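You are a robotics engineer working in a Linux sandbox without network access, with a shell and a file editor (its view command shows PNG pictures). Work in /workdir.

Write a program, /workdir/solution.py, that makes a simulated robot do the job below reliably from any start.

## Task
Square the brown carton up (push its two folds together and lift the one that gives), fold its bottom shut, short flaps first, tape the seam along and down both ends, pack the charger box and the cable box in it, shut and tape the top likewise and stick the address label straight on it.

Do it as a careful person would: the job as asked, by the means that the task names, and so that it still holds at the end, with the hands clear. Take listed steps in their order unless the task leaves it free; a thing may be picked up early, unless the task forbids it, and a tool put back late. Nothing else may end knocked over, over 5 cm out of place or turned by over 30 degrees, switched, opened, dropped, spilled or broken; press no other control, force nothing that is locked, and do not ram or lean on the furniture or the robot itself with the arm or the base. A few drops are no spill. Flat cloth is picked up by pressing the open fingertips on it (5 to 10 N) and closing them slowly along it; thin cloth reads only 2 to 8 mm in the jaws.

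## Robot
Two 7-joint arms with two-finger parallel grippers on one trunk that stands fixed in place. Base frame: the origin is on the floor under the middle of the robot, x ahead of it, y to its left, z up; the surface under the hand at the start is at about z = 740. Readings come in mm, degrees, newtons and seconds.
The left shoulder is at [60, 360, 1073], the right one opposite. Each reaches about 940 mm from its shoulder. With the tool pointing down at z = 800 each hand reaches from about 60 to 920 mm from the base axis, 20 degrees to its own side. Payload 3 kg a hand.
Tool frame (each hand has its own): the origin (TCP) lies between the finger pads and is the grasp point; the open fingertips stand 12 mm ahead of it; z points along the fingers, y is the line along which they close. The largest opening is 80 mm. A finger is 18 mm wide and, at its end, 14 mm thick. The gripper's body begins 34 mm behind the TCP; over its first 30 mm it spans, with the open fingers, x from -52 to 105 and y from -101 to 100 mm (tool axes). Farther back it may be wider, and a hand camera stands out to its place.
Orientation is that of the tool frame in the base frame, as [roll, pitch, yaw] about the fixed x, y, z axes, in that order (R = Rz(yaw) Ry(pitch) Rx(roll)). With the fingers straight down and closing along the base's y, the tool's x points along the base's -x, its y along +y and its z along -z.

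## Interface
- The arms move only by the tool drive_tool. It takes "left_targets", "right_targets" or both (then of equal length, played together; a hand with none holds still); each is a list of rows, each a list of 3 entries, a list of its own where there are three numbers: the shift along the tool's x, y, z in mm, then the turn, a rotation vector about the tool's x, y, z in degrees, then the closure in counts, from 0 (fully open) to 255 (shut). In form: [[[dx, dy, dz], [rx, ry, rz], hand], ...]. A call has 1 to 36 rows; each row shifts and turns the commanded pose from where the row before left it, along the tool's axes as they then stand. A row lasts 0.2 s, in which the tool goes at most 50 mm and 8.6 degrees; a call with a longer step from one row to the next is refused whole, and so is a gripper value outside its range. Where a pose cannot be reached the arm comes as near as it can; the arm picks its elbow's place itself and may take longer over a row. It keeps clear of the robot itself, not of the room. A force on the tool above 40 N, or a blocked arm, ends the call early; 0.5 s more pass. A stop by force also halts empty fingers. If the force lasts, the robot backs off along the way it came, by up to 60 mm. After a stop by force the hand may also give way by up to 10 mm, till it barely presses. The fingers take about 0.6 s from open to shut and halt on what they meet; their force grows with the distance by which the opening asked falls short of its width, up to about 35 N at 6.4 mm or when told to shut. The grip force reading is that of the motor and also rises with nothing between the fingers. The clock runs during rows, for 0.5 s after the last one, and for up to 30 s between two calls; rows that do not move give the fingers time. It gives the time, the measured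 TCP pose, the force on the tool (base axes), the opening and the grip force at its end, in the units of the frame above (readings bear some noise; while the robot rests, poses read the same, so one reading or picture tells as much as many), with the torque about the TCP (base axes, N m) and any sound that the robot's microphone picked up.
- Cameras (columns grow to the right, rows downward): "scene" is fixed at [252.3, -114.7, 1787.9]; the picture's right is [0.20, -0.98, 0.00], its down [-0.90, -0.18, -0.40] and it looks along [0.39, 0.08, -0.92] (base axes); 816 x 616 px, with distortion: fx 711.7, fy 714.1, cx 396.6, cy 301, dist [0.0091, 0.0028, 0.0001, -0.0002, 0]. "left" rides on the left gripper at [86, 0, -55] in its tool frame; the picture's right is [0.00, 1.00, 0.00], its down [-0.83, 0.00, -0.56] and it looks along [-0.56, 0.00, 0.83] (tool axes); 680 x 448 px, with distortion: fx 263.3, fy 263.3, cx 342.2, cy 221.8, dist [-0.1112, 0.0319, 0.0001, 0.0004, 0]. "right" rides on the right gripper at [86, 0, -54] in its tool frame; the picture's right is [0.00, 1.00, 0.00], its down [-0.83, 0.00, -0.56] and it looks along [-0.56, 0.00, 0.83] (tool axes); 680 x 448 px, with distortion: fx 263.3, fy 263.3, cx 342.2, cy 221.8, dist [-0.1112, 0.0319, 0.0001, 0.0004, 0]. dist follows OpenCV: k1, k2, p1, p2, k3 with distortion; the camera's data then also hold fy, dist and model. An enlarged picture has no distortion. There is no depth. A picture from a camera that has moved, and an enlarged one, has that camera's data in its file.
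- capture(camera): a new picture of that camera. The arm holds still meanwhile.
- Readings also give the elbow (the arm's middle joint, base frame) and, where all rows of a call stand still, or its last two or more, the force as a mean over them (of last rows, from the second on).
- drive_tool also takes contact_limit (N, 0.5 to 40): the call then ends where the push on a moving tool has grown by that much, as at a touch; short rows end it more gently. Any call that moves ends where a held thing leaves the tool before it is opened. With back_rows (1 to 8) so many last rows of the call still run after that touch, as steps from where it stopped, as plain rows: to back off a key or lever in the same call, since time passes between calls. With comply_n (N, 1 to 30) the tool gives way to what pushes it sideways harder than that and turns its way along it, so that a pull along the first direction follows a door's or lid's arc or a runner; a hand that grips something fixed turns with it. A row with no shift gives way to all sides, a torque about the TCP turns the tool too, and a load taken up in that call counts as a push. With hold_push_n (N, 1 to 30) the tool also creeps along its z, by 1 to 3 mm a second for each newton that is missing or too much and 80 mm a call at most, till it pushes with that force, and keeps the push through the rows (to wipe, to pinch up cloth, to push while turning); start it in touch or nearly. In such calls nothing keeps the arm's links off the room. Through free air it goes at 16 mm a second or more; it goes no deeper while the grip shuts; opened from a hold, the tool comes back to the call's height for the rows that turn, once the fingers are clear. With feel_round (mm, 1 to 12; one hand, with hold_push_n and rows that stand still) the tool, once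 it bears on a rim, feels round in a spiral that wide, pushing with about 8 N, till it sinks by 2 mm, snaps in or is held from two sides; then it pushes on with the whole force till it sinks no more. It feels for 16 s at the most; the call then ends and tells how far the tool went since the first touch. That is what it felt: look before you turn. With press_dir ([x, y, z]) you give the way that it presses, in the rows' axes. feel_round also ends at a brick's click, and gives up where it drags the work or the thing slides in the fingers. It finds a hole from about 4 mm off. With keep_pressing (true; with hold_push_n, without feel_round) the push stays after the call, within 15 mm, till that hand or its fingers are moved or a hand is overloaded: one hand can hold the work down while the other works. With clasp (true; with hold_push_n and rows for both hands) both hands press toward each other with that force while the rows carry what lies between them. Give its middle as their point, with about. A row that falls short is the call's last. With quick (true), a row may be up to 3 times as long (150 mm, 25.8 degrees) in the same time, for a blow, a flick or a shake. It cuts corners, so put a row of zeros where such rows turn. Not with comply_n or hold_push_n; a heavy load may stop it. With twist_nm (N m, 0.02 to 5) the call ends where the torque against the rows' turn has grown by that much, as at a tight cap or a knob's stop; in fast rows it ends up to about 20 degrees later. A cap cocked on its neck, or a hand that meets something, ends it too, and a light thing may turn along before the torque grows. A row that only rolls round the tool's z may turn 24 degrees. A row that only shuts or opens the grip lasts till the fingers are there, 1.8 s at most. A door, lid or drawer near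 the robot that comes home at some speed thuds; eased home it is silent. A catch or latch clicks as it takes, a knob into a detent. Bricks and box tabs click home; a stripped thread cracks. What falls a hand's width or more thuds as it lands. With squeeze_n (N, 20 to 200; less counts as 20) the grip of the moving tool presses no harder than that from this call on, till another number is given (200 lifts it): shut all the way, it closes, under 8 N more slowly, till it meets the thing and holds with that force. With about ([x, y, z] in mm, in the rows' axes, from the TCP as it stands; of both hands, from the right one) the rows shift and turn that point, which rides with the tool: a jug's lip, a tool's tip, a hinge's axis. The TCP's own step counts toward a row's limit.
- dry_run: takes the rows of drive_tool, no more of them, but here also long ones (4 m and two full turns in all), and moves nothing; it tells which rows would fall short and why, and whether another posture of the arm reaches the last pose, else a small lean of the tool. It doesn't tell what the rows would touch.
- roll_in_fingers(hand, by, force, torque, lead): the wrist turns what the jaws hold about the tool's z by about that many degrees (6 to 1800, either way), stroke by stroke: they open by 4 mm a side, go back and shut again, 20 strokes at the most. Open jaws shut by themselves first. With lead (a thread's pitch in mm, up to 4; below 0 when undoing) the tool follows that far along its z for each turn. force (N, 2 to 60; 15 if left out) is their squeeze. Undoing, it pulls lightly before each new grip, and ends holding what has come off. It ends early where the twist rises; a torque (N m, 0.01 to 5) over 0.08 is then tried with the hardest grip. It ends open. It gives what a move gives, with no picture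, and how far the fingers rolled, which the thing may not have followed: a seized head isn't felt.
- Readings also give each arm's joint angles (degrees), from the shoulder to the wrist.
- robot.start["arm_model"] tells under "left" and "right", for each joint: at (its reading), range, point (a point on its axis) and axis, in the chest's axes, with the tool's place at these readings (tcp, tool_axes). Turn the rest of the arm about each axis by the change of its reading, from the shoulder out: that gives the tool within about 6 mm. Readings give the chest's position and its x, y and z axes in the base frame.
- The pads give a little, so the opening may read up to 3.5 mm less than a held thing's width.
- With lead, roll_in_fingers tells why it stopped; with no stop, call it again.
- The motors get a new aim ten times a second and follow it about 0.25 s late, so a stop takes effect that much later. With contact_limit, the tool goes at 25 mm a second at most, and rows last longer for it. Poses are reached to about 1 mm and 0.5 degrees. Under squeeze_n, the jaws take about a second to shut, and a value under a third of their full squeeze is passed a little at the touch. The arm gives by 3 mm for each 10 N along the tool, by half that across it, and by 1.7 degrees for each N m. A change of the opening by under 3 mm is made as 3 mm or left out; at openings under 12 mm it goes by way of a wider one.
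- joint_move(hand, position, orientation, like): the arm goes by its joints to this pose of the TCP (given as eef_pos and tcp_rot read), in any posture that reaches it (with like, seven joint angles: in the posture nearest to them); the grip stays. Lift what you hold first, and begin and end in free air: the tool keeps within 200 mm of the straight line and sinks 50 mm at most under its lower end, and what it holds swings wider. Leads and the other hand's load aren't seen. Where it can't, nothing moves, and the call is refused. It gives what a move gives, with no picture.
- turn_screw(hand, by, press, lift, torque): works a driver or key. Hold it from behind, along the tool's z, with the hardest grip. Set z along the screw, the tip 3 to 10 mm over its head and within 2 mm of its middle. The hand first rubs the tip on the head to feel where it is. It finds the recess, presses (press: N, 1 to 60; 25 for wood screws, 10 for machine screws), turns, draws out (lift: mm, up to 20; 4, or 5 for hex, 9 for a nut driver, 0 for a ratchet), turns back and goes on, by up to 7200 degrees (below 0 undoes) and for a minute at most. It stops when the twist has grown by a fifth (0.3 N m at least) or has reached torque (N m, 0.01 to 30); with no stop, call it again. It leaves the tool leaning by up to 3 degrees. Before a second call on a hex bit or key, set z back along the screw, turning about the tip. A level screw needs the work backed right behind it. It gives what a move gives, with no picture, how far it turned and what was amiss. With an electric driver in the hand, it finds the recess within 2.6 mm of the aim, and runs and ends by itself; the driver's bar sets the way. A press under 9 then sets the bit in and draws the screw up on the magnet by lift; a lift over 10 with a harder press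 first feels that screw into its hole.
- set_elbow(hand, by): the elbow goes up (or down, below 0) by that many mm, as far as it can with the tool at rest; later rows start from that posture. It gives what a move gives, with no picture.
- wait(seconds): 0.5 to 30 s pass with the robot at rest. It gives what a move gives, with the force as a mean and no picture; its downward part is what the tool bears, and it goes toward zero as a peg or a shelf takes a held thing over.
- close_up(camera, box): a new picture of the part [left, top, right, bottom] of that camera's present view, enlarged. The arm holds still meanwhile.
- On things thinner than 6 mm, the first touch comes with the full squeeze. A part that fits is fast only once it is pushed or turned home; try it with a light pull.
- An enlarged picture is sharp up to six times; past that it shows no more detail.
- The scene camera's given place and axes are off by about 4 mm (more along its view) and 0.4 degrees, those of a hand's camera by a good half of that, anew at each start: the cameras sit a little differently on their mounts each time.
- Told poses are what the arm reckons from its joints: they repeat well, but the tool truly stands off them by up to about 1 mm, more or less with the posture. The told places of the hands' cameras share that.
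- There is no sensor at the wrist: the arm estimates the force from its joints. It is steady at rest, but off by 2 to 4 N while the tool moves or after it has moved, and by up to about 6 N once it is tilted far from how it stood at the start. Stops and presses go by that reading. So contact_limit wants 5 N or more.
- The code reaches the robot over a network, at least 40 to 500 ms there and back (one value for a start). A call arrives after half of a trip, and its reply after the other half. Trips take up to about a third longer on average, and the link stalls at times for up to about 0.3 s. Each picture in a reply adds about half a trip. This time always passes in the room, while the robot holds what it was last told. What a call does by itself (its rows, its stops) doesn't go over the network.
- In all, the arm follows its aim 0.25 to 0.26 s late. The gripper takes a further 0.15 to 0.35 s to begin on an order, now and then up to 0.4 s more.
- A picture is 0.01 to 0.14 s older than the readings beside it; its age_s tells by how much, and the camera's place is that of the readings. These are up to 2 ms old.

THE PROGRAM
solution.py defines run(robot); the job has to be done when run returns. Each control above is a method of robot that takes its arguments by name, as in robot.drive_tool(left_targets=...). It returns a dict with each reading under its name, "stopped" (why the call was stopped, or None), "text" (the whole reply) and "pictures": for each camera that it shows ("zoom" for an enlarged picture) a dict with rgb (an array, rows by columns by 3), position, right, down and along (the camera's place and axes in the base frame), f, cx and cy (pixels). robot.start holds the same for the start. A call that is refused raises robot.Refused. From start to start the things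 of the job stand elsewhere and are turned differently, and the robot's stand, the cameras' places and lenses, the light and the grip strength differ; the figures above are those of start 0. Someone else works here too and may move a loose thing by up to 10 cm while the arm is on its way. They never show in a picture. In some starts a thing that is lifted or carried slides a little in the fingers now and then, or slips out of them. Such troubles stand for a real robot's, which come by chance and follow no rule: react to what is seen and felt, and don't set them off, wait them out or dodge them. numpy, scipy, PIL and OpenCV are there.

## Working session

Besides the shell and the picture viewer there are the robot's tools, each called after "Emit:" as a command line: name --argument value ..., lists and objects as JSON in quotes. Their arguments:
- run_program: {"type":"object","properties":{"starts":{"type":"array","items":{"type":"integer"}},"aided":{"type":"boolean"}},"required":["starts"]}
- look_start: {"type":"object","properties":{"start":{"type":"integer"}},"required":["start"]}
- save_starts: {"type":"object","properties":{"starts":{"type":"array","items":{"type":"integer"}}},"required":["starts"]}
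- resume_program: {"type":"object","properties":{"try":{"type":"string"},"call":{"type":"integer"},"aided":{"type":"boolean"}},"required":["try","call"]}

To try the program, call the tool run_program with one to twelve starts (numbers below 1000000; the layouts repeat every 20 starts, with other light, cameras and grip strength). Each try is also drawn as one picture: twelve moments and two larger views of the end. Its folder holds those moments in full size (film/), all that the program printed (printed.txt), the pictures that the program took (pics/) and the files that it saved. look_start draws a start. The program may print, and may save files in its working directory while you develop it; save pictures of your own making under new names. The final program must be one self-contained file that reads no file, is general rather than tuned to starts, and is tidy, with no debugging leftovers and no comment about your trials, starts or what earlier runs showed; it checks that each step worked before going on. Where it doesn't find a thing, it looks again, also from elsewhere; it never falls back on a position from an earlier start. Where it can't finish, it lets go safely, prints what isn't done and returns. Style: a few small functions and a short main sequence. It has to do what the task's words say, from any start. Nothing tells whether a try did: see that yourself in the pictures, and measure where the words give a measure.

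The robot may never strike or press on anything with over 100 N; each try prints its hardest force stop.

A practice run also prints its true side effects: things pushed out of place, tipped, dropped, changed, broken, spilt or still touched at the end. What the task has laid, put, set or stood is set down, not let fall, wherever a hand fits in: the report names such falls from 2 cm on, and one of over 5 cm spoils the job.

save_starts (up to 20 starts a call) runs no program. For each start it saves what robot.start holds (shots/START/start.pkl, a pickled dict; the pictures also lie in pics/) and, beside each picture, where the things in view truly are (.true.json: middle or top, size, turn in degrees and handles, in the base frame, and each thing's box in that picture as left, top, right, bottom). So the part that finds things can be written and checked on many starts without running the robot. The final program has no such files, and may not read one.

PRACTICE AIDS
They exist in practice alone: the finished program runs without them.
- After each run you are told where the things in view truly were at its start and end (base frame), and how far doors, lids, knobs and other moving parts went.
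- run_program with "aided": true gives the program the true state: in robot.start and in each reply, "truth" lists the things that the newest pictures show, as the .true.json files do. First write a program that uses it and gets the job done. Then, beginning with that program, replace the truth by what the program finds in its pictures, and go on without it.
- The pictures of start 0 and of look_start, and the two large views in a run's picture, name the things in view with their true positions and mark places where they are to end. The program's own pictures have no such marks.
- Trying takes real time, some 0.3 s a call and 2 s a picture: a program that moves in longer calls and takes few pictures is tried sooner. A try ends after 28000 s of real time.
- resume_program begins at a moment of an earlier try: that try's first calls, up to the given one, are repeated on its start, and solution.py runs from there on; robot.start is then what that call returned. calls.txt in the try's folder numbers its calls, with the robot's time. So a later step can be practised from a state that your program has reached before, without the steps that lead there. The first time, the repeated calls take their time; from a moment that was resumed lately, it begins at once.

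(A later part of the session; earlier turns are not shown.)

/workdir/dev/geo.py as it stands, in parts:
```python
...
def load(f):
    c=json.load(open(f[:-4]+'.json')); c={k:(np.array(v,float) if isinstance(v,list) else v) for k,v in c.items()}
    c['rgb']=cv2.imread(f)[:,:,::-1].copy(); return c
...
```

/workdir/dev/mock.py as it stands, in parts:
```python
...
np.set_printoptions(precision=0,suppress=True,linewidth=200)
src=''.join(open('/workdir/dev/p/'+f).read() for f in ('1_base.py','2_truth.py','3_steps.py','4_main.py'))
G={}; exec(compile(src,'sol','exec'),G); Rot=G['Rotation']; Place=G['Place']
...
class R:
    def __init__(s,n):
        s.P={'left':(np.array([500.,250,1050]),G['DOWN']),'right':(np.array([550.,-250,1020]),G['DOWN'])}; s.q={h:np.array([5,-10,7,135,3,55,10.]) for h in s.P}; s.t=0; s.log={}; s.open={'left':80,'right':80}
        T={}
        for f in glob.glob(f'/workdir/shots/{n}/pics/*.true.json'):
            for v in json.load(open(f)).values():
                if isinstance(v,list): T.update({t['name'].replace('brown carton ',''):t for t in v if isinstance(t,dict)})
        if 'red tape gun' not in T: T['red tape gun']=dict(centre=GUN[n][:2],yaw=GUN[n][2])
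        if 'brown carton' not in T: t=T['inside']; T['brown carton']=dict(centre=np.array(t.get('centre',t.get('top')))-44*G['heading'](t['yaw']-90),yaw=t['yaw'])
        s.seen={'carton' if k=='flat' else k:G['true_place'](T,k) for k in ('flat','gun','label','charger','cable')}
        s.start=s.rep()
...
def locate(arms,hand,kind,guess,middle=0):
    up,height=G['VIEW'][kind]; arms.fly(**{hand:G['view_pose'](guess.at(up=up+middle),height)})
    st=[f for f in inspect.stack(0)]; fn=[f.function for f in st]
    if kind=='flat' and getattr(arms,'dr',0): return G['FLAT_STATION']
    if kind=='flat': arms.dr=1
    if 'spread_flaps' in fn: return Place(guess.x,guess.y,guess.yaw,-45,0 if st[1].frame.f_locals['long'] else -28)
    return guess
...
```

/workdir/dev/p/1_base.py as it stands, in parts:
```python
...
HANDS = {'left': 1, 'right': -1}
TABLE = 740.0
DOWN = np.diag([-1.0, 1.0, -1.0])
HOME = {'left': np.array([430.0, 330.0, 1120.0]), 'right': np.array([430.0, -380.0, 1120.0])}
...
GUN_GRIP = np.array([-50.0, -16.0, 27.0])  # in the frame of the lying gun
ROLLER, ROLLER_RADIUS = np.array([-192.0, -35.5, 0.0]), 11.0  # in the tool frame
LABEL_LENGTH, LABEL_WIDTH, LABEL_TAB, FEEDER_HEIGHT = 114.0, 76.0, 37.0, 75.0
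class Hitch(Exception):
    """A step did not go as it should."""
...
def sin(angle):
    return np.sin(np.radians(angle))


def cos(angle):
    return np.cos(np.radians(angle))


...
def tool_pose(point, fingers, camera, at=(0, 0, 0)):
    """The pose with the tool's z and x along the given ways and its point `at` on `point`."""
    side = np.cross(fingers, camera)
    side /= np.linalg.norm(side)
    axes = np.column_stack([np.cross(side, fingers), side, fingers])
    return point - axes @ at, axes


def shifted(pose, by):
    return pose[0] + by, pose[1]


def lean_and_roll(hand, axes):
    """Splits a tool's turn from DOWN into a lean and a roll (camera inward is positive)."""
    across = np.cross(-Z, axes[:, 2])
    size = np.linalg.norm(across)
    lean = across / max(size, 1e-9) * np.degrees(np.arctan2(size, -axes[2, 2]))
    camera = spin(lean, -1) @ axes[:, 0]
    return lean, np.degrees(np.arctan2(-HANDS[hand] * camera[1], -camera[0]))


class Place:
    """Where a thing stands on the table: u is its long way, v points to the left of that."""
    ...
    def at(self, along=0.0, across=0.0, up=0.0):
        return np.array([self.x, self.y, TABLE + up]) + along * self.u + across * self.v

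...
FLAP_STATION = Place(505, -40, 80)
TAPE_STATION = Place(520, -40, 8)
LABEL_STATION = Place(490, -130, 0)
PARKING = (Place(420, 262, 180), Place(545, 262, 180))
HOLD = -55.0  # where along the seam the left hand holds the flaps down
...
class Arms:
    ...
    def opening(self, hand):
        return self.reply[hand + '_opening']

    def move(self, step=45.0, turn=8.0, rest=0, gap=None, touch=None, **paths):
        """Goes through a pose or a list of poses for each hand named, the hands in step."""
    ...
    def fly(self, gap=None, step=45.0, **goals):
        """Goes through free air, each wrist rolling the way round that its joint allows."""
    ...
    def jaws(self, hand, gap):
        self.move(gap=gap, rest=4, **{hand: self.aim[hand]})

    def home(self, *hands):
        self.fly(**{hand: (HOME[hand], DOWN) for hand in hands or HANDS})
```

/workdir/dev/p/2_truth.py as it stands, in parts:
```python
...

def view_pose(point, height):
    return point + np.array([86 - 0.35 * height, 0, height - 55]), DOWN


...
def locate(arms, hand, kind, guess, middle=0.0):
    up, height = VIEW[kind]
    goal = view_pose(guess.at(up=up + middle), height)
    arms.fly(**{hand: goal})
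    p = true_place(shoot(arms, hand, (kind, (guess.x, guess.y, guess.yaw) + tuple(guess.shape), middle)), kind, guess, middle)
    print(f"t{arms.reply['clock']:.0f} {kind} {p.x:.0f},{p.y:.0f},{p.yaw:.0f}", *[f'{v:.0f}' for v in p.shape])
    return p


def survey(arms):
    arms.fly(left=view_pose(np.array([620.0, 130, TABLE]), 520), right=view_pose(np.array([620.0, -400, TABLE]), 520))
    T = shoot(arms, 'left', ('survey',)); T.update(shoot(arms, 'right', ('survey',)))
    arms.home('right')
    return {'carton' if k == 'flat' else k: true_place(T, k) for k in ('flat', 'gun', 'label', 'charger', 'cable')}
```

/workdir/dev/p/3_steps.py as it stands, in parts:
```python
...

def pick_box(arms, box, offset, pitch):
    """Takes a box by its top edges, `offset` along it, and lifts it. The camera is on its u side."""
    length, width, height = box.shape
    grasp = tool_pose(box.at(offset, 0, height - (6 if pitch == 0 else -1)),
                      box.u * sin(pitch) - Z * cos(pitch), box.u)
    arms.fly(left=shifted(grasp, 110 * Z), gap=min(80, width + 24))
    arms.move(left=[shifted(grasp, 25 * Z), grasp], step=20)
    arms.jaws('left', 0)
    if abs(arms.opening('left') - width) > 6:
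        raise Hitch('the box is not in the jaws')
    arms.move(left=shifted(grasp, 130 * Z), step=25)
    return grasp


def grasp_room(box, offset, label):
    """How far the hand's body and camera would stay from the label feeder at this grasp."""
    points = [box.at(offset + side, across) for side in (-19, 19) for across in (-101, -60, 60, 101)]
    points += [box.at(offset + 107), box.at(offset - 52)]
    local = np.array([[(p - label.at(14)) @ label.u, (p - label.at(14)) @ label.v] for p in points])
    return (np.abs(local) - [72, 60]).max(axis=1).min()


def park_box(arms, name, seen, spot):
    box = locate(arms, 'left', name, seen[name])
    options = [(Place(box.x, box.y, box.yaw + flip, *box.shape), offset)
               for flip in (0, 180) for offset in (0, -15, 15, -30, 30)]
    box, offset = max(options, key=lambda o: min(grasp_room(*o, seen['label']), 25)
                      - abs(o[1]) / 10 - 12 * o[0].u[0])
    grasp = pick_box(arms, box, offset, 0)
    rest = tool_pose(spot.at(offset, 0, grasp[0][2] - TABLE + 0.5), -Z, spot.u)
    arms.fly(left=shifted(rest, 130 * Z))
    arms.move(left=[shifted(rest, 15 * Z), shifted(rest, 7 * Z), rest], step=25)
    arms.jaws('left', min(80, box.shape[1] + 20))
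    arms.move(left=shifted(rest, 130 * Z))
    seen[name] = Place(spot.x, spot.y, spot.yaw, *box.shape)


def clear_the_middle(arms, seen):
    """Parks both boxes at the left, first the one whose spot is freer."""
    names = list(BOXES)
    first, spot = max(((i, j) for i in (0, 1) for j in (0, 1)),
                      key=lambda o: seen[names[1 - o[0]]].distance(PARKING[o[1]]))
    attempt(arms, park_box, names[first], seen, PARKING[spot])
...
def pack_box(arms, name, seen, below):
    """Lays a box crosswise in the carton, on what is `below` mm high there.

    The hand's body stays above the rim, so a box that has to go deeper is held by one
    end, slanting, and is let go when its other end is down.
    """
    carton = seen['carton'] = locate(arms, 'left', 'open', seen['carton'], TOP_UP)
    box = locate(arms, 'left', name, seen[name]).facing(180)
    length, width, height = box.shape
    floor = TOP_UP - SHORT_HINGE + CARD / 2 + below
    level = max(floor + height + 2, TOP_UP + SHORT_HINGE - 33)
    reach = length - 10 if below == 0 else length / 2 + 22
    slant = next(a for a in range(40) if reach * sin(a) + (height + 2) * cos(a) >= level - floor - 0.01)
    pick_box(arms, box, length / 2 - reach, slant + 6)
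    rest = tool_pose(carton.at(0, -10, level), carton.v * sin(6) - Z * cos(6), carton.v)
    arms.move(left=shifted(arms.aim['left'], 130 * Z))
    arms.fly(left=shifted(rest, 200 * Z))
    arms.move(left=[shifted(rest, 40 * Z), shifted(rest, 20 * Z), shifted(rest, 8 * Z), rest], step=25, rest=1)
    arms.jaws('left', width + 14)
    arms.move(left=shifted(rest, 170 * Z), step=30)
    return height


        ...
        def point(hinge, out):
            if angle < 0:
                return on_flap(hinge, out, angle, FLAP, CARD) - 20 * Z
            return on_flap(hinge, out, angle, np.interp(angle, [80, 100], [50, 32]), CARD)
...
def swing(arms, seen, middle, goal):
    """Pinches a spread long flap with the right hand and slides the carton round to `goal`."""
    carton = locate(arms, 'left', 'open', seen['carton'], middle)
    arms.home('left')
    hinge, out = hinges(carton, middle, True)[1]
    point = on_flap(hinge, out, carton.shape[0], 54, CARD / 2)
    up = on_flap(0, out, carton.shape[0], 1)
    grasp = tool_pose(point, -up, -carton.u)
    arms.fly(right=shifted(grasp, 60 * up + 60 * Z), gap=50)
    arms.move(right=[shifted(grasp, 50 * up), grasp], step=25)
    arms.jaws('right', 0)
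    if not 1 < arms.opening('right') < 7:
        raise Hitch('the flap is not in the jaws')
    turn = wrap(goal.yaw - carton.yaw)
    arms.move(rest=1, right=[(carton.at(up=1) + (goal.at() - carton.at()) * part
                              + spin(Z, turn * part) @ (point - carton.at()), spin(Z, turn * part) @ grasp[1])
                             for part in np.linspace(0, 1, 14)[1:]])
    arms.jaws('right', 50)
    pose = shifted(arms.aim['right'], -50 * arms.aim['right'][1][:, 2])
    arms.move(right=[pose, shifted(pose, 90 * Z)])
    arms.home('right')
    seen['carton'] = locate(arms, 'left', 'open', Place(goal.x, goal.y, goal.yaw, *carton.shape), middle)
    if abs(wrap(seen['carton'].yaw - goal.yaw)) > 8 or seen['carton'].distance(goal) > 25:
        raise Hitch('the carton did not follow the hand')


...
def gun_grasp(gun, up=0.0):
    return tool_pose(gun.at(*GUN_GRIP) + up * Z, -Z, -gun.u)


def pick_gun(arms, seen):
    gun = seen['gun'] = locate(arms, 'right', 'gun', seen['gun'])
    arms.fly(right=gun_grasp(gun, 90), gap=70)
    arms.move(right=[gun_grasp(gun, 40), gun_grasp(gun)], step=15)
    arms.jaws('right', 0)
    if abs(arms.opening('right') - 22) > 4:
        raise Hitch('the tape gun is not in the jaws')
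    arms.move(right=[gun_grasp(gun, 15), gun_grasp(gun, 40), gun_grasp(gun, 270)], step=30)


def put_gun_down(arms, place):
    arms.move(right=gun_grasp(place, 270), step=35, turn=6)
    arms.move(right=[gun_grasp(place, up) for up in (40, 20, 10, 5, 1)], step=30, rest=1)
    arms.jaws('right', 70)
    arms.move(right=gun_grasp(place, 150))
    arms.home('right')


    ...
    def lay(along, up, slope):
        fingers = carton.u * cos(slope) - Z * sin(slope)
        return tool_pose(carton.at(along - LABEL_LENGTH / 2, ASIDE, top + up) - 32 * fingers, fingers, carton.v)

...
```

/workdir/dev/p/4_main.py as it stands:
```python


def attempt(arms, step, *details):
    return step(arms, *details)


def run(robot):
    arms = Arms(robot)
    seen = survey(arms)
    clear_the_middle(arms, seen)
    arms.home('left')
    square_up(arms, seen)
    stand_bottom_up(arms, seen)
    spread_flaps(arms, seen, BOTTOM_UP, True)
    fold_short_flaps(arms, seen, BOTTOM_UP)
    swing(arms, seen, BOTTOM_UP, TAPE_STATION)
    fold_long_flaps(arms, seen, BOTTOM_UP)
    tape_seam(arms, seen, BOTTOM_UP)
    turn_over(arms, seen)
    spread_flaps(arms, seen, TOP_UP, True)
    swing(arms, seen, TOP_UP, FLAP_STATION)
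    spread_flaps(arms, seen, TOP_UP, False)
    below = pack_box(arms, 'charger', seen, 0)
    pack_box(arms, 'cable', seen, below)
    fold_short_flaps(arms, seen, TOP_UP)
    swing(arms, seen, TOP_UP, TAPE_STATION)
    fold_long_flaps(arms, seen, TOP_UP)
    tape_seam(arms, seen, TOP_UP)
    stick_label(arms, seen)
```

View /workdir/start0/pics/000_scene.png

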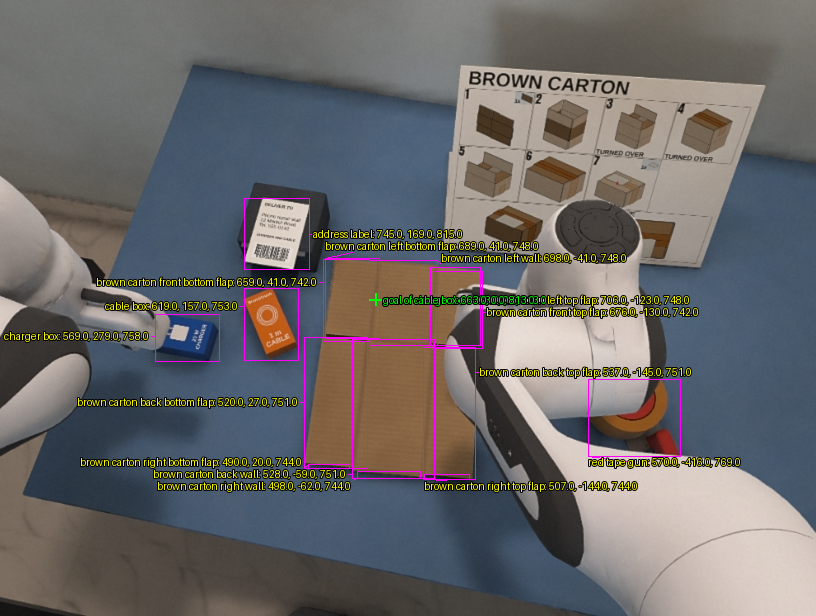

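```bash
cd /workdir; cat > dev/build.sh <<'E'
#!/bin/bash
# build.sh [truth|see] [main file]
cd /workdir/dev/p
cat 1_base.py 2_${1:-truth}.py 3_steps.py ${2:-4_main.py} > /workdir/solution.py
python -m py_compile /workdir/solution.py && wc -l /workdir/solution.py
E
chmod +x dev/build.sh; cat dev/aik.py dev/geo.py; time python dev/mock.py q 0 1 2 3 4 5 6 7 8 9
```

```text
import numpy as np
RG=np.array([[-164,164],[-99,99],[-164,164],[6,174],[-164,164],[-33,179],[-209,119.]])
def Rz(a):
    c,s=np.cos(a),np.sin(a);o=np.zeros_like(a);return np.stack([c,-s,o,s,c,o,o,o,o+1],-1).reshape(a.shape+(3,3))
def Ry(a):
    c,s=np.cos(a),np.sin(a);o=np.zeros_like(a);return np.stack([c,o,s,o,o+1,o,-s,o,c],-1).reshape(a.shape+(3,3))
def allik(h,p,R,dq=1.5):
    """returns q (n,7), elbow (n,3), wrist (n,3)"""
    S=np.array([60,360 if h=='left' else -360,1073.]); sg=-1 if h=='left' else 1
    q7=np.radians(np.arange(-209,119.1,dq)); R6=R@Rz(-sg*q7); W=p-207*R[:,2]+88*R6[:,:,0]
    d=S-W; L=np.linalg.norm(d,axis=1); a=np.hypot(316,82.5); b=np.hypot(384,82.5)
    with np.errstate(invalid='ignore'):
        q4=np.pi-np.arccos((a*a+b*b-L*L)/(2*a*b))+np.arctan2(82.5,316)+np.arctan2(82.5,384)
        f=(np.swapaxes(Ry(q4),1,2)@np.array([-82.5,0,-316]))+np.array([82.5,0,-384])
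        v=np.einsum('nji,nj->ni',R6,d); r=np.hypot(v[:,0],v[:,2]); ph=np.arctan2(-v[:,0],v[:,2]); out=[]
        for s in (1,-1):
            q6=ph+s*np.arccos(f[:,2]/r); q6=(q6+np.pi/2)%(2*np.pi)-np.pi/2
            v5=np.einsum('nij,nj->ni',Ry(q6),v); q5=np.arctan2(-v5[:,1]*np.sign(f[:,0]),v5[:,0]*np.sign(f[:,0]))
            R3=R6@Ry(-q6)@Rz(-q5)@Ry(-q4); E=S+R3@np.array([82.5,0,316])
            for t in (1,-1):
                q2=t*np.arccos(R3[:,2,2]); q1=np.arctan2(t*R3[:,1,2],t*R3[:,0,2]); q3=np.arctan2(t*R3[:,2,1],-t*R3[:,2,0])
                out.append(np.hstack([np.degrees(np.stack([sg*q1,q2,sg*q3,q4,sg*q5,q6,q7],1)),E,W]))
    o=np.vstack(out); o=o[np.isfinite(o).all(1)]; q=o[:,:7]
    m=np.minimum(q-RG[:,0],RG[:,1]-q).min(1); k=m>0
    return q[k],m[k],o[k,7:10],o[k,10:]
def best(h,p,R,q5max=125,zmin=1100):
    q,m,E,W=allik(h,p,R); k=(abs(q[:,4])<q5max)&(E[:,2]>zmin)&(abs(q[:,0])<120)&(abs(q[:,2])<120)&(E[:,1]*(1 if h=='left' else -1)>130)
    if not k.any(): return -1,None,None
    i=np.argmax(np.where(k,m,-1)); return m[i],q[i],E[i]
if __name__=='__main__':
    from lib import *
    import kin
    for h,p in (('left',V(463.5,268.7,1055)),('right',V(566.6,-223,993.8))):
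        R=rot(V(1,2,.5),30)@DOWN
        q,m,E,W=allik(h,p,R); print(len(q),max(np.linalg.norm(kin.fk(h,x)[0]-p) for x in q),best(h,p,R))
import json,numpy as np,cv2
np.set_printoptions(precision=1, suppress=True, linewidth=200)
def load(f):
    c=json.load(open(f[:-4]+'.json')); c={k:(np.array(v,float) if isinstance(v,list) else v) for k,v in c.items()}
    c['rgb']=cv2.imread(f)[:,:,::-1].copy(); return c
def ray(c,u,v):
    K=np.array([[c['f'],0,c['cx']],[0,c.get('fy',c['f']),c['cy']],[0,0,1]])
    x,y=cv2.undistortPoints(np.array([[[u,v]]],float),K,c.get('dist',np.zeros(5)))[0,0]
    d=c['right']*x+c['down']*y+c['along']; return d/np.linalg.norm(d)
def onz(c,u,v,z):
    d=ray(c,u,v); return c['position']+d*(z-c['position'][2])/d[2]
def tri(obs):
    A=np.zeros((3,3));b=np.zeros(3)
    for c,u,v in obs:
        d=ray(c,u,v);M=np.eye(3)-np.outer(d,d);A+=M;b+=M@c['position']
    p=np.linalg.solve(A,b)
    return p,[round(float(np.linalg.norm(np.cross(p-c['position'],ray(c,u,v)))),1) for c,u,v in obs]
def proj(c,P):
    P=np.asarray(P,float); q=(P-c['position'])@np.column_stack([c['right'],c['down'],c['along']])
    x,y=q[...,0]/q[...,2],q[...,1]/q[...,2]; r2=x*x+y*y; k=c.get('dist',np.zeros(5))
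    s=1+k[0]*r2+k[1]*r2*r2
    return np.stack([c['f']*(x*s+2*k[2]*x*y+k[3]*(r2+2*x*x))+c['cx'],c.get('fy',c['f'])*(y*s+k[2]*(r2+2*y*y)+2*k[3]*x*y)+c['cy']],-1),q[...,2]
def top(c,z=740,x=(200,1150),y=(-850,600),res=3):
    xs=np.arange(x[1],x[0],-res); ys=np.arange(y[1],y[0],-res)
    P=np.stack(list(np.meshgrid(xs,ys,indexing='ij'))+[np.full((len(xs),len(ys)),z)],-1)
    uv,d=proj(c,P); uv[d<=0]=-10
    return cv2.remap(c['rgb'],uv[...,0].astype('f4'),uv[...,1].astype('f4'),cv2.INTER_LINEAR)
layout 0 time 598
  stand_bottom_up 0 left m7 405 [ 515.  163. 1048.] [ 35.  20. -40. 120.  75. 114. 112.] tab37 feed71 board237
  stand_bottom_up 0 right m9 399 [ 434. -213.  973.] [-106.   88.   71.  165.  -46.   18.  100.] tab37 feed270 board286
  tape_seam 0 right m-1 599 [ 273.  -75. 1054.] [-96.  59. 116. 173.  79.  34. -20.] tab68 feed165 board80
  swing 1 right m-1 505 [ 647.  -65. 1007.] [  9.  64.  27.  39.   3. 117. -50.] tab99 feed119 board86
  tape_seam 1 right m2 599 [273. -75. 987.] [-86.  55.  98. 172.  80.  35. -35.] tab68 feed146 board37
layout 1 time 589
  stand_bottom_up 0 left m7 405 [ 515.  163. 1048.] [ 66.  61. -85. 120. 105. 152. 112.] tab37 feed174 board237
  stand_bottom_up 0 right m9 399 [ 434. -213.  973.] [-106.   88.   71.  165.  -46.   18.  100.] tab37 feed307 board286
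  tape_seam 0 right m-1 599 [ 273.  -75. 1054.] [-96.  59. 116. 173.  79.  34. -20.] tab68 feed165 board80
  swing 1 right m-1 505 [ 647.  -65. 1007.] [  9.  64.  27.  39.   3. 117. -50.] tab99 feed122 board86
  tape_seam 1 right m2 599 [273. -75. 987.] [-86.  55.  98. 172.  80.  35. -35.] tab68 feed117 board37
  stick_label 1 left m-1 621 [ 844.  168. 1001.] [-26.  53.  64.  72. -47.  81.  34.] tab46 feed38 board37
layout 2 time 602
  stand_bottom_up 0 left m7 405 [ 515.  163. 1048.] [ 35.  20. -40. 120.  75. 114. 112.] tab37 feed90 board237
  stand_bottom_up 0 right m9 399 [ 434. -213.  973.] [-106.   88.   71.  165.  -46.   18.  100.] tab37 feed227 board286
  tape_seam 0 right m-1 589 [ 729. -474. 1074.] [-26.  47.  21.  49.  -5. 106.  -5.] tab68 feed165 board45
  swing 1 right m-1 505 [ 647.  -65. 1007.] [  9.  64.  27.  39.   3. 117. -50.] tab99 feed79 board86
  tape_seam 1 right m-1 589 [ 729. -474. 1053.] [-15.  45.  -1.  53.   8. 104. -11.] tab68 feed97 board37
layout 3 time 592
  stand_bottom_up 0 left m7 405 [ 515.  163. 1048.] [ 66.  61. -85. 120. 105. 152. 112.] tab37 feed112 board237
  stand_bottom_up 0 right m9 399 [ 434. -213.  973.] [-106.   88.   71.  165.  -46.   18.  100.] tab37 feed242 board286
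  tape_seam 0 right m-1 599 [ 273.  -75. 1054.] [-96.  59. 116. 173.  79.  34. -20.] tab68 feed165 board80
  swing 1 right m-1 505 [ 647.  -65. 1007.] [  9.  64.  27.  39.   3. 117. -50.] tab99 feed72 board86
  tape_seam 1 right m2 599 [273. -75. 987.] [-86.  55.  98. 172.  80.  35. -35.] tab68 feed97 board37
  stick_label 1 left m-1 621 [800.  62. 990.] [-21.  54.  66.  76. -49.  80.  43.] tab46 feed38 board105
layout 4 time 596
  clear_the_middle 0 left m-1 273 [ 730. -102.  985.] [30. 38.  3. 78. -2. 64. 34.] tab61 feed31 board-19
  stand_bottom_up 0 left m7 405 [ 515.  163. 1048.] [ 35.  20. -40. 120.  75. 114. 112.] tab37 feed94 board237
  tape_seam 0 right m-1 599 [ 273.  -75. 1054.] [-96.  59. 116. 173.  79.  34. -20.] tab68 feed165 board80
  swing 1 right m-1 505 [ 647.  -65. 1007.] [  9.  64.  27.  39.   3. 117. -50.] tab99 feed56 board86
  tape_seam 1 right m2 599 [273. -75. 987.] [-86.  55.  98. 172.  80.  35. -35.] tab68 feed97 board37
  stick_label 1 left m-1 621 [815.  75. 990.] [-19.  52.  62.  73. -45.  79.  40.] tab46 feed38 board90
layout 5 time 591
  stand_bottom_up 0 left m7 405 [ 515.  163. 1048.] [ 35.  20. -40. 120.  75. 114. 112.] tab37 feed162 board237
  tape_seam 0 right m-1 589 [ 720. -279. 1112.] [-16.  60.  27.  31.  24. 126.  46.] tab68 feed166 board80
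  swing 1 right m-1 505 [ 647.  -65. 1007.] [ 17.  62.   4.  38.  20. 118. -56.] tab99 feed156 board86
  tape_seam 1 right m2 599 [273. -75. 987.] [-86.  55.  98. 172.  80.  35. -35.] tab68 feed162 board37
  stick_label 1 left m-1 621 [862. 233. 990.] [-31.  58.  68.  70. -52.  83.  31.] tab46 feed38 board263
layout 6 time 597
  stand_bottom_up 0 left m7 405 [ 515.  163. 1048.] [ 35.  20. -40. 120.  75. 114. 112.] tab37 feed99 board237
  stand_bottom_up 0 right m9 399 [ 434. -213.  973.] [-106.   88.   71.  165.  -46.   18.  100.] tab37 feed274 board286
  tape_seam 0 right m-1 599 [ 273.  -75. 1054.] [-96.  59. 116. 173.  79.  34. -20.] tab68 feed165 board80
  swing 1 right m-1 505 [ 647.  -65. 1007.] [  9.  64.  27.  39.   3. 117. -50.] tab99 feed103 board86
  tape_seam 1 right m2 599 [273. -75. 987.] [-86.  55.  98. 172.  80.  35. -35.] tab68 feed105 board37
layout 7 time 592
  stand_bottom_up 0 left m7 405 [ 515.  163. 1048.] [ 35.  20. -40. 120.  75. 114. 112.] tab37 feed117 board237
  tape_seam 0 right m-1 599 [ 273.  -75. 1054.] [-96.  59. 116. 173.  79.  34. -20.] tab68 feed165 board80
  swing 1 right m-1 505 [ 647.  -65. 1007.] [  9.  64.  27.  39.   3. 117. -50.] tab99 feed51 board86
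  tape_seam 1 right m2 599 [273. -75. 987.] [-86.  55.  98. 172.  80.  35. -35.] tab68 feed97 board37
  stick_label 1 left m-1 621 [809.  49. 990.] [-19.  56.  66.  72. -50.  82.  43.] tab46 feed38 board96
layout 8 time 595
  stand_bottom_up 0 left m7 405 [ 515.  163. 1048.] [ 35.  20. -40. 120.  75. 114. 112.] tab37 feed111 board237
  stand_bottom_up 0 right m9 399 [ 434. -213.  973.] [-106.   88.   71.  165.  -46.   18.  100.] tab37 feed275 board286
  tape_seam 0 right m-1 599 [ 273.  -75. 1054.] [-96.  59. 116. 173.  79.  34. -20.] tab68 feed165 board80
  swing 1 right m-1 505 [ 647.  -65. 1007.] [  9.  64.  27.  39.   3. 117. -50.] tab99 feed112 board86
  tape_seam 1 right m2 599 [273. -75. 987.] [-86.  55.  98. 172.  80.  35. -35.] tab68 feed138 board37
layout 9 time 593
  stand_bottom_up 0 left m7 405 [ 515.  163. 1048.] [ 35.  20. -40. 120.  75. 114. 112.] tab37 feed77 board237
  tape_seam 0 right m-1 599 [ 273.  -75. 1054.] [-96.  59. 116. 173.  79.  34. -20.] tab68 feed165 board80
  swing 1 right m-1 505 [ 647.  -65. 1007.] [  9.  64.  27.  39.   3. 117. -50.] tab99 feed78 board86
  tape_seam 1 right m2 599 [273. -75. 987.] [-86.  55.  98. 172.  80.  35. -35.] tab68 feed97 board37sol:155: UserWarning: Gimbal lock detected. Setting third angle to zero since it is not possible to uniquely determine all angles.

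real	0m41.537s
user	0m41.353s
sys	0m0.360s
```

```bash
cd /workdir; dev/build.sh; for n in 273 399 405 505 589 599 621; do echo "$n: $(sed -n ${n}p solution.py)"; done; python dev/mock.py q 10 11 12 13 14 15 16 17 18 19 2>/dev/null | grep -v -e stand_bottom -e ' 599 ' -e ' 505 '; cat dev/e4_tape.py | head -120
```

```text
691 /workdir/solution.py
273:     box = locate(arms, 'left', name, seen[name])
399:     arms.fly(left=left, right=right, gap=50)
405:     arms.both([clasp(carried(1, 20), 1, 60), clasp(carried(1, 170), 1, 90)])
505:     arms.move(right=[pose, shifted(pose, 90 * Z)])
589:     arms.move(right=shifted(roller_pose(carton, top, end, -70, 0, LEAD, 0, 0, 20), -170 * carton.v), step=35, turn=6)
599:               roll(*[(-end, 2, face, TRAIL, 10, 3) for face in (112, 135, 158, 180)],
621:     label = seen['label'] = locate(arms, 'left', 'label', seen['label'])
layout 10 time 600
layout 11 time 591
layout 12 time 600
  clear_the_middle 0 left m20 281 [420. 262. 868.] [ 39.  -5. -25. 161.  -5.  23.  19.] tab61 feed10 board76
  stick_label 1 left m-1 621 [803.  35. 990.] [-17.  54.  63.  72. -47.  80.  43.] tab46 feed38 board102
layout 13 time 596
layout 14 time 599
  tape_seam 0 right m-1 589 [ 709. -355. 1092.] [-23.  50.  31.  46.   2. 119.  16.] tab68 feed165 board80
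  tape_seam 1 right m-1 589 [ 718. -328. 1066.] [-15.  59.  16.  33.  19. 126.  25.] tab68 feed104 board37
layout 15 time 595
layout 16 time 594
layout 17 time 603
  stick_label 1 left m-1 621 [865. 173. 990.] [-21.  54.  59.  66. -45.  81.  31.] tab46 feed38 board70
layout 18 time 596
  stick_label 1 left m-1 621 [841. 187. 990.] [-29.  54.  66.  75. -48.  80.  34.] tab46 feed38 board94
layout 19 time 598
  tape_seam 0 right m-1 589 [ 775. -426. 1066.] [-24.  52.  31.  45. -15.  99.  10.] tab68 feed165 board-18
  tape_seam 1 right m-1 589 [ 775. -426. 1050.] [-14.  48.   8.  48.   1.  96.   4.] tab68 feed105 board-18
  stick_label 1 left m-1 621 [845. 136. 990.] [-24.  58.  68.  69. -52.  84.  37.] tab46 feed38 board72
def run(robot):
    b=Bot(robot); b.quiet=True
    c=V(522,-32.5,914); u=V(cosd(8),sind(8),0); v=np.cross(Z,u); f0=b.F('right')
    def G(a,z,phi,al,N=10,D=4,gap=0):
        n=u*cosd(phi)+Z*sind(phi); t=-u*sind(phi)+Z*cosd(phi)
        P=c+u*a+Z*z+n*(11+gap); p,R=gun_pose(P,-u,Z,al); r=P-p; F=N*n-D*t
        return p-0.2*F-np.cross(np.cross(r,F),r)*2.97e-5,R
    def go(P,tag,**k):
        b.go(right=P,step=10,turn=4,rest=1,**k); p,R=b.pose('right'); r=p+R@ROLLER-c
        print(tag,f'roller {r@u:.0f},{r[2]:.0f} F{b.F("right")-f0} T{b.last["right_torque"][1]} L{b.F("left")} o{b.last["right_opening"]}')
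    def snap(): b.r.close_up(camera='scene',box=[200,120,500,420])
    p,R=b.cmd['left']; b.go(left=(p-Z*2.5,R))
    go([G(103,-55,0,115,0,0,3),G(103,-55,0,115,8,0)],'press'); go([G(103,-45,0,115,8),G(103,-5,0,115,8)],'up')
    go([G(103,0,f,115,8) for f in (0,22,45,68,90)]+[G(93,0,90,115)],'corner'); snap()
    go(G(25,0,90,115),'top'); snap(); look(b,'top')
    b.go(left=[on_top(c-u*55,v,-8,15),on_top(c-u*55,v,50,15),on_top(c-u*20,v,52,15),on_top(c-u*20,v,52,-5)],step=15); b.show('moved')
    go([G(25,0,90,al,4,0) for al in range(115,39,-5)],'turn')
    go([G(20,0,90,40),G(-40,0,90,40)],'top'); go(G(-100,0,90,40),'top')
    go([G(-103,0,f,40,8) for f in (90,112,135,158,180)]+[G(-103,-10,180,40,8)],'corner'); go(G(-103,-58,180,40,8),'down')
    for al in (46,52,58): go(G(-103,-58,180,al,6,0),f'tilt{al}')
    go(G(-103,-58,180,58,0,0,15),'off'); go(G(-103,-40,180,58,0,0,60),'off')
    go(G(-103,100,180,90,0,0,60),'off'); p,R=b.cmd['right']; b.go(right=(p+V(200,-300,0),R))
    b.go(left=on_top(c,v,150,100)); snap(); look(b,'end')
    b.go(left=cam_pose(c+u*200+v*90+Z*110,c+u*100-Z*20,Z)); zoom(b,'left',c+u*100-Z*20,110)
```

```bash
cd /workdir; python - <<'E'
import re
def sub(f,a,b,n=1):
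    s=open(f).read(); assert a in s,(f,a); open(f,'w').write(s.replace(a,b) if n==0 else s.replace(a,b,n))
B,T,S='dev/p/1_base.py','dev/p/2_truth.py','dev/p/3_steps.py'
sub(B,"TAPE_STATION = Place(520, -40, 8)","TAPE_STATION = Place(535, -40, 8)")
sub(T,'''def view_pose(point, height):
    return point + np.array([86 - 0.35 * height, 0, height - 55]), DOWN
''','''def view_pose(hand, point, height):
    """A pose from which the hand's camera sees the point; for far points the hand leans out."""
    reach = np.hypot(point[0] - 60, point[1] - 360 * HANDS[hand])
    lean = np.interp(reach, [620, 820], [0, 18])
    eye = point + height * (Z * cos(lean + 19) - X * sin(lean + 19)) / cos(19)
    return tool_pose(eye, X * sin(lean) - Z * cos(lean), -X, CAMERA)
''')
sub(T,"view_pose(guess.at","view_pose(hand, guess.at")
sub(T,"left=view_pose(np","left=view_pose('left', np"); sub(T,"right=view_pose(np","right=view_pose('right', np")
sub(B,"ROLLER, ROLLER_RADIUS","CAMERA = np.array([86.0, 0.0, -55.0])  # in the tool frame\nROLLER, ROLLER_RADIUS")
sub('dev/mock.py',"G['view_pose'](guess.at","G['view_pose'](hand,guess.at")
sub(S,'''    pose = shifted(arms.aim['right'], -50 * arms.aim['right'][1][:, 2])
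    arms.move(right=[pose, shifted(pose, 90 * Z)])
''','''    point, axes = arms.aim['right']
    arms.move(right=(point - 30 * axes[:, 2] + 8 * Z, axes))
    arms.fly(right=tool_pose(point + 120 * Z, -Z, axes[:, 0]))
''')
sub(S,'''    arms.move(right=[gun_grasp(gun, 15), gun_grasp(gun, 40), gun_grasp(gun, 270)], step=30)
''','''    arms.move(right=[gun_grasp(gun, 15), gun_grasp(gun, 60), gun_carry(gun)], step=30)
''')
sub(S,"arms.move(right=gun_grasp(place, 270), step=35, turn=6)\n    arms.move(right=[gun_grasp(place, up) for up in (40, 20, 10, 5, 1)]","arms.move(right=gun_carry(place), step=35, turn=6)\n    arms.move(right=[gun_grasp(place, up) for up in (60, 20, 10, 5, 1)]")
sub(S,'''def pick_gun(''','''def gun_carry(gun):
    return gun_grasp(Place(min(gun.x, 580), gun.y, gun.yaw), 260)


def pick_gun(''')
E
dev/build.sh; python dev/mock.py q 1 2 4 5 9 12 14 17 19 2>/dev/null | grep -v -e stand_bottom
```

```text
701 /workdir/solution.py
layout 1 time 594
  tape_seam 0 right m2 609 [ 288.  -75. 1054.] [-97.  56. 117. 172.  80.  37. -20.] tab68 feed165 board65
  swing 1 right m-1 499 [654. -66. 984.] [-11.  60.  56.  59. -17. 110. -35.] tab99 feed124 board86
  tape_seam 1 right m5 609 [288. -75. 987.] [-85.  48.  99. 169.  82.  42. -35.] tab68 feed119 board22
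layout 2 time 607
  tape_seam 0 right m2 609 [ 288.  -75. 1054.] [-97.  56. 117. 172.  80.  37. -20.] tab68 feed165 board45
  swing 1 right m-1 499 [654. -66. 984.] [-11.  60.  56.  59. -17. 110. -35.] tab99 feed79 board86
  tape_seam 1 right m5 609 [288. -75. 987.] [-85.  48.  99. 169.  82.  42. -35.] tab68 feed97 board22
layout 4 time 599
  clear_the_middle 0 left m-1 260 [ 735. -110.  895.] [42. 53. -9. 62.  2. 59. 16.] tab61 feed31 board-19
  tape_seam 0 right m-1 599 [ 688. -365. 1105.] [-24.  54.  24.  41.  18. 131.  25.] tab68 feed165 board65
  swing 1 right m-1 499 [654. -66. 984.] [-11.  60.  56.  59. -17. 110. -35.] tab99 feed53 board86
  tape_seam 1 right m5 609 [288. -75. 987.] [-85.  48.  99. 169.  82.  42. -35.] tab68 feed97 board22
layout 5 time 595
  tape_seam 0 right m2 609 [ 288.  -75. 1054.] [-97.  56. 117. 172.  80.  37. -20.] tab68 feed169 board65
  swing 1 right m-1 499 [654. -66. 984.] [-11.  60.  56.  59. -17. 110. -35.] tab99 feed156 board86
  tape_seam 1 right m5 609 [288. -75. 987.] [-85.  48.  99. 169.  82.  42. -35.] tab68 feed163 board22
layout 9 time 598
  tape_seam 0 right m2 609 [ 288.  -75. 1054.] [-97.  56. 117. 172.  80.  37. -20.] tab68 feed165 board65
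  swing 1 right m-1 499 [654. -66. 984.] [-11.  60.  56.  59. -17. 110. -35.] tab99 feed78 board86
  tape_seam 1 right m5 609 [288. -75. 987.] [-85.  48.  99. 169.  82.  42. -35.] tab68 feed97 board22
layout 12 time 603
  clear_the_middle 0 left m20 286 [420. 262. 868.] [ 39.  -5. -25. 161.  -5.  23.  19.] tab61 feed10 board76
  tape_seam 0 right m2 609 [ 288.  -75. 1054.] [-97.  56. 117. 172.  80.  37. -20.] tab68 feed165 board65
  swing 1 right m-1 499 [654. -66. 984.] [-11.  60.  56.  59. -17. 110. -35.] tab99 feed33 board86
  tape_seam 1 right m5 609 [288. -75. 987.] [-85.  48.  99. 169.  82.  42. -35.] tab68 feed97 board22
layout 14 time 604
  tape_seam 0 right m2 609 [ 288.  -75. 1054.] [-97.  56. 117. 172.  80.  37. -20.] tab68 feed165 board65
  swing 1 right m-1 499 [654. -66. 984.] [-11.  60.  56.  59. -17. 110. -35.] tab99 feed148 board86
  tape_seam 1 right m5 609 [288. -75. 987.] [-85.  48.  99. 169.  82.  42. -35.] tab68 feed104 board22
layout 17 time 607
  tape_seam 0 right m2 609 [ 288.  -75. 1054.] [-97.  56. 117. 172.  80.  37. -20.] tab68 feed171 board65
  swing 1 right m-1 499 [654. -66. 984.] [-11.  60.  56.  59. -17. 110. -35.] tab99 feed176 board86
  tape_seam 1 right m5 609 [288. -75. 987.] [-85.  48.  99. 169.  82.  42. -35.] tab68 feed137 board22
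layout 19 time 604
  tape_seam 0 right m2 609 [ 288.  -75. 1054.] [-97.  56. 117. 172.  80.  37. -20.] tab68 feed165 board-18
  swing 1 right m-1 499 [654. -66. 984.] [-11.  60.  56.  59. -17. 110. -35.] tab99 feed103 board86
  tape_seam 1 right m5 609 [288. -75. 987.] [-85.  48.  99. 169.  82.  42. -35.] tab68 feed107 board-18
```

```bash
cd /workdir; cat > dev/lay.py <<'E'
import sys; sys.argv=['x','q']; exec(open('/workdir/dev/mock.py').read())
import cv2
tiles=[]
for n in range(20):
    s=R(n).seen
    im=np.full((300,560,3),255,np.uint8)
    def px(p): return (int((450-p[1])/2.1),int((930-p[0])/2.1))
    def rect(P,l,w,c,off=0): cv2.polylines(im,[np.array([px(P.at(off+a*l/2,b*w/2)) for a,b in((1,1),(1,-1),(-1,-1),(-1,1))])],True,c,2)
    rect(s['carton'],340,243,(40,90,140)); rect(s['charger'],85,52,(200,60,0)); rect(s['cable'],100,48,(0,120,255)); rect(s['label'],120,118,(0,0,0),14); rect(s['gun'],306,125,(0,0,220))
    cv2.circle(im,px(s['carton'].at(-170)),4,(0,0,0),-1)
    T={}
    for f in glob.glob(f'/workdir/shots/{n}/pics/*.true.json'):
        for v in json.load(open(f)).values():
            if isinstance(v,list): T.update({t['name']:t for t in v if isinstance(t,dict)})
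    if n==0: print(list(T))
    for k,t in T.items():
        if 'board' in k or 'sheet' in k or 'instr' in k: rect(Place(*t['centre'][:2],t['yaw']),*t['size'][:2],(0,160,0))
    for P in G['PARKING']: cv2.circle(im,px(P.at()),6,(160,160,160),1)
    cv2.putText(im,str(n),(5,25),0,.8,(0,0,0),2); cv2.rectangle(im,(0,0),(559,299),(0,0,0),1)
    tiles.append(im)
cv2.imwrite('/workdir/pics/lay.png',cv2.resize(np.vstack([np.hstack(tiles[i:i+4]) for i in range(0,20,4)]),None,fx=.75,fy=.75,interpolation=cv2.INTER_AREA))
E
python dev/lay.py
```

```text
['charger box', 'brown carton inside', 'cable box', 'address label', 'brown carton back top flap', 'brown carton right top flap', 'red tape gun', 'brown carton front top flap', 'brown carton back wall', 'brown carton left top flap', 'brown carton right wall', 'brown carton left wall', 'brown carton back bottom flap', 'brown carton right bottom flap', 'brown carton front bottom flap', 'brown carton left bottom flap']
```

View /workdir/pics/lay.png

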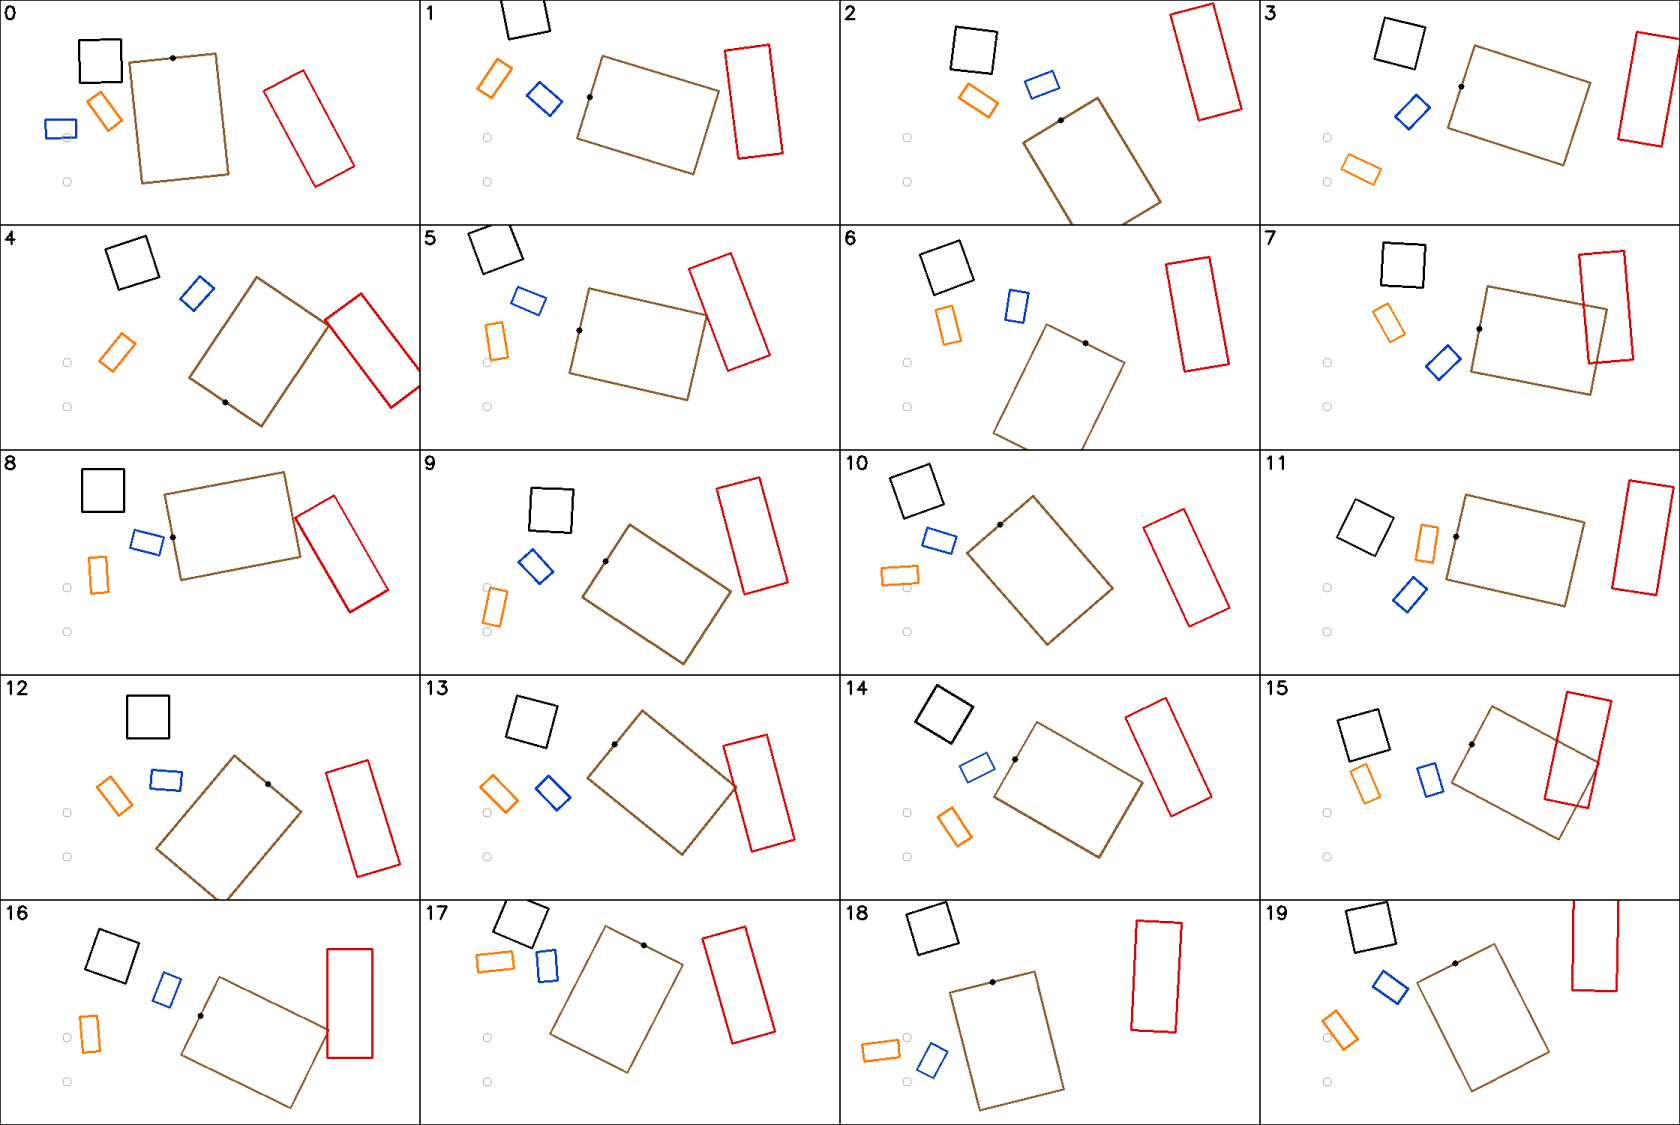

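```bash
cd /workdir; cat > dev/ed.py <<'E'
B,T,S,M,V=['/workdir/dev/p/'+f for f in ('1_base.py','2_truth.py','3_steps.py','4_main.py','2_see.py')]
def sub(f,a,b,n=1):
    s=open(f).read(); assert a in s,(f,a); assert n==0 or s.count(a)==1,('many',a); open(f,'w').write(s.replace(a,b))
def func(f,name,new):
    import re
    s=open(f).read(); m=re.search(r'^def '+name+r'\(.*?(?=^\S|\Z)',s.replace('def '+name+'(','def '+name+'(',1),re.S|re.M) if 0 else None
    i=s.index('\ndef '+name+'(')+1; j=i+1
    while True:
        j=s.find('\n',j)+1
        if j==0 or j>=len(s): j=len(s); break
        if s[j] not in ' \n': break
    open(f,'w').write(s[:i]+(new.strip('\n')+'\n\n\n' if new.strip() else '')+s[j:])
E
python - <<'E'
import sys; sys.path.insert(0,'dev'); from ed import *
func(S,'gun_carry','')
sub(S,'gun_carry(gun)','gun_grasp(GUN_STATION, 260)'); sub(S,'gun_carry(place)','gun_grasp(GUN_STATION, 260)')
sub(B,"PARKING =","GUN_STATION = Place(590, -430, 0)\nPARKING =")
sub(S,'''    arms.fly(right=shifted(grasp, 60 * up + 60 * Z), gap=50)
    arms.move(right=[shifted(grasp, 50 * up), grasp], step=25)
''','''    arms.fly(right=tool_pose(point + 120 * Z, -Z, -carton.u), gap=50)
    arms.move(right=[shifted(grasp, 30 * up + 8 * Z), grasp], step=25)
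''')
func(S,'pick_box','''
def pick_box(arms, hand, box, offset, pitch):
    """Takes a box by its top edges, `offset` along it, and lifts it. The camera is on its u side."""
    length, width, height = box.shape
    grasp = tool_pose(box.at(offset, 0, height - (6 if pitch == 0 else -1)),
                      box.u * sin(pitch) - Z * cos(pitch), box.u)
    arms.fly(gap=min(80, width + 24), **{hand: shifted(grasp, 110 * Z)})
    arms.move(step=20, **{hand: [shifted(grasp, 25 * Z), grasp]})
    arms.jaws(hand, 0)
    if abs(arms.opening(hand) - width) > 6:
        raise Hitch('the box is not in the jaws')
    arms.move(step=25, **{hand: shifted(grasp, 130 * Z)})
    return grasp
''')
func(S,'park_box','''
def park_box(arms, name, seen, spot):
    hand = 'left' if reach('left', seen[name].at()) < 780 else 'right'
    if hand == 'right':
        arms.fly(left=(HOME['left'] + 260 * Y, DOWN))
    box = locate(arms, hand, name, seen[name])
    options = [(Place(box.x, box.y, box.yaw + flip, *box.shape), offset)
               for flip in (0, 180) for offset in (0, -15, 15, -30, 30)]
    box, offset = max(options, key=lambda o: min(grasp_room(*o, seen['label']), 25)
                      - abs(o[1]) / 10 - 12 * o[0].u[0])
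    grasp = pick_box(arms, hand, box, offset, 0)
    rest = tool_pose(spot.at(offset, 0, grasp[0][2] - TABLE + 0.5), -Z, spot.u)
    arms.fly(**{hand: shifted(rest, 130 * Z)})
    arms.move(step=25, **{hand: [shifted(rest, 15 * Z), shifted(rest, 7 * Z), rest]})
    arms.jaws(hand, min(80, box.shape[1] + 20))
    arms.move(**{hand: shifted(rest, 130 * Z)})
    seen[name] = Place(spot.x, spot.y, spot.yaw, *box.shape)
    if hand == 'right':
        arms.home(hand)
''')
sub(S,"pick_box(arms, box, length / 2 - reach, slant + 6)","pick_box(arms, 'left', box, length / 2 - lever, slant + 6)")
sub(S,"reach = length - 10","lever = length - 10"); sub(S,"if reach * sin(a)","if lever * sin(a)")
sub(B,"def lean_and_roll(",'''def reach(hand, point):
    """How far a point lies from a shoulder, seen from above."""
    return np.hypot(point[0] - 60, point[1] - 360 * HANDS[hand])


def lean_and_roll(''')
sub(T,"    reach = np.hypot(point[0] - 60, point[1] - 360 * HANDS[hand])\n    lean = np.interp(reach,","    lean = np.interp(reach(hand, point),")
E
dev/build.sh; python dev/mock.py q 2 4 9 17 19 2>/dev/null | grep -v -e stand_bottom -e ' 288\.'
```

```text
707 /workdir/solution.py
layout 2 time 614
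  tape_seam 1 right m5 615 [288. -75. 987.] [-85.  48.  99. 169.  82.  42. -35.] tab68 feed97 board22
layout 4 time 606
  clear_the_middle 0 right m22 294 [560. 262. 770.] [50. 77.  3. 37. -3. 66. 52.] tab71 feed31 board-19
  tape_seam 1 right m5 615 [288. -75. 987.] [-85.  48.  99. 169.  82.  42. -35.] tab68 feed97 board22
layout 9 time 598
  tape_seam 1 right m5 615 [288. -75. 987.] [-85.  48.  99. 169.  82.  42. -35.] tab68 feed97 board22
layout 17 time 607
  tape_seam 1 right m5 615 [288. -75. 987.] [-85.  48.  99. 169.  82.  42. -35.] tab68 feed137 board22
layout 19 time 605
  tape_seam 1 right m5 615 [288. -75. 987.] [-85.  48.  99. 169.  82.  42. -35.] tab68 feed107 board-18
```

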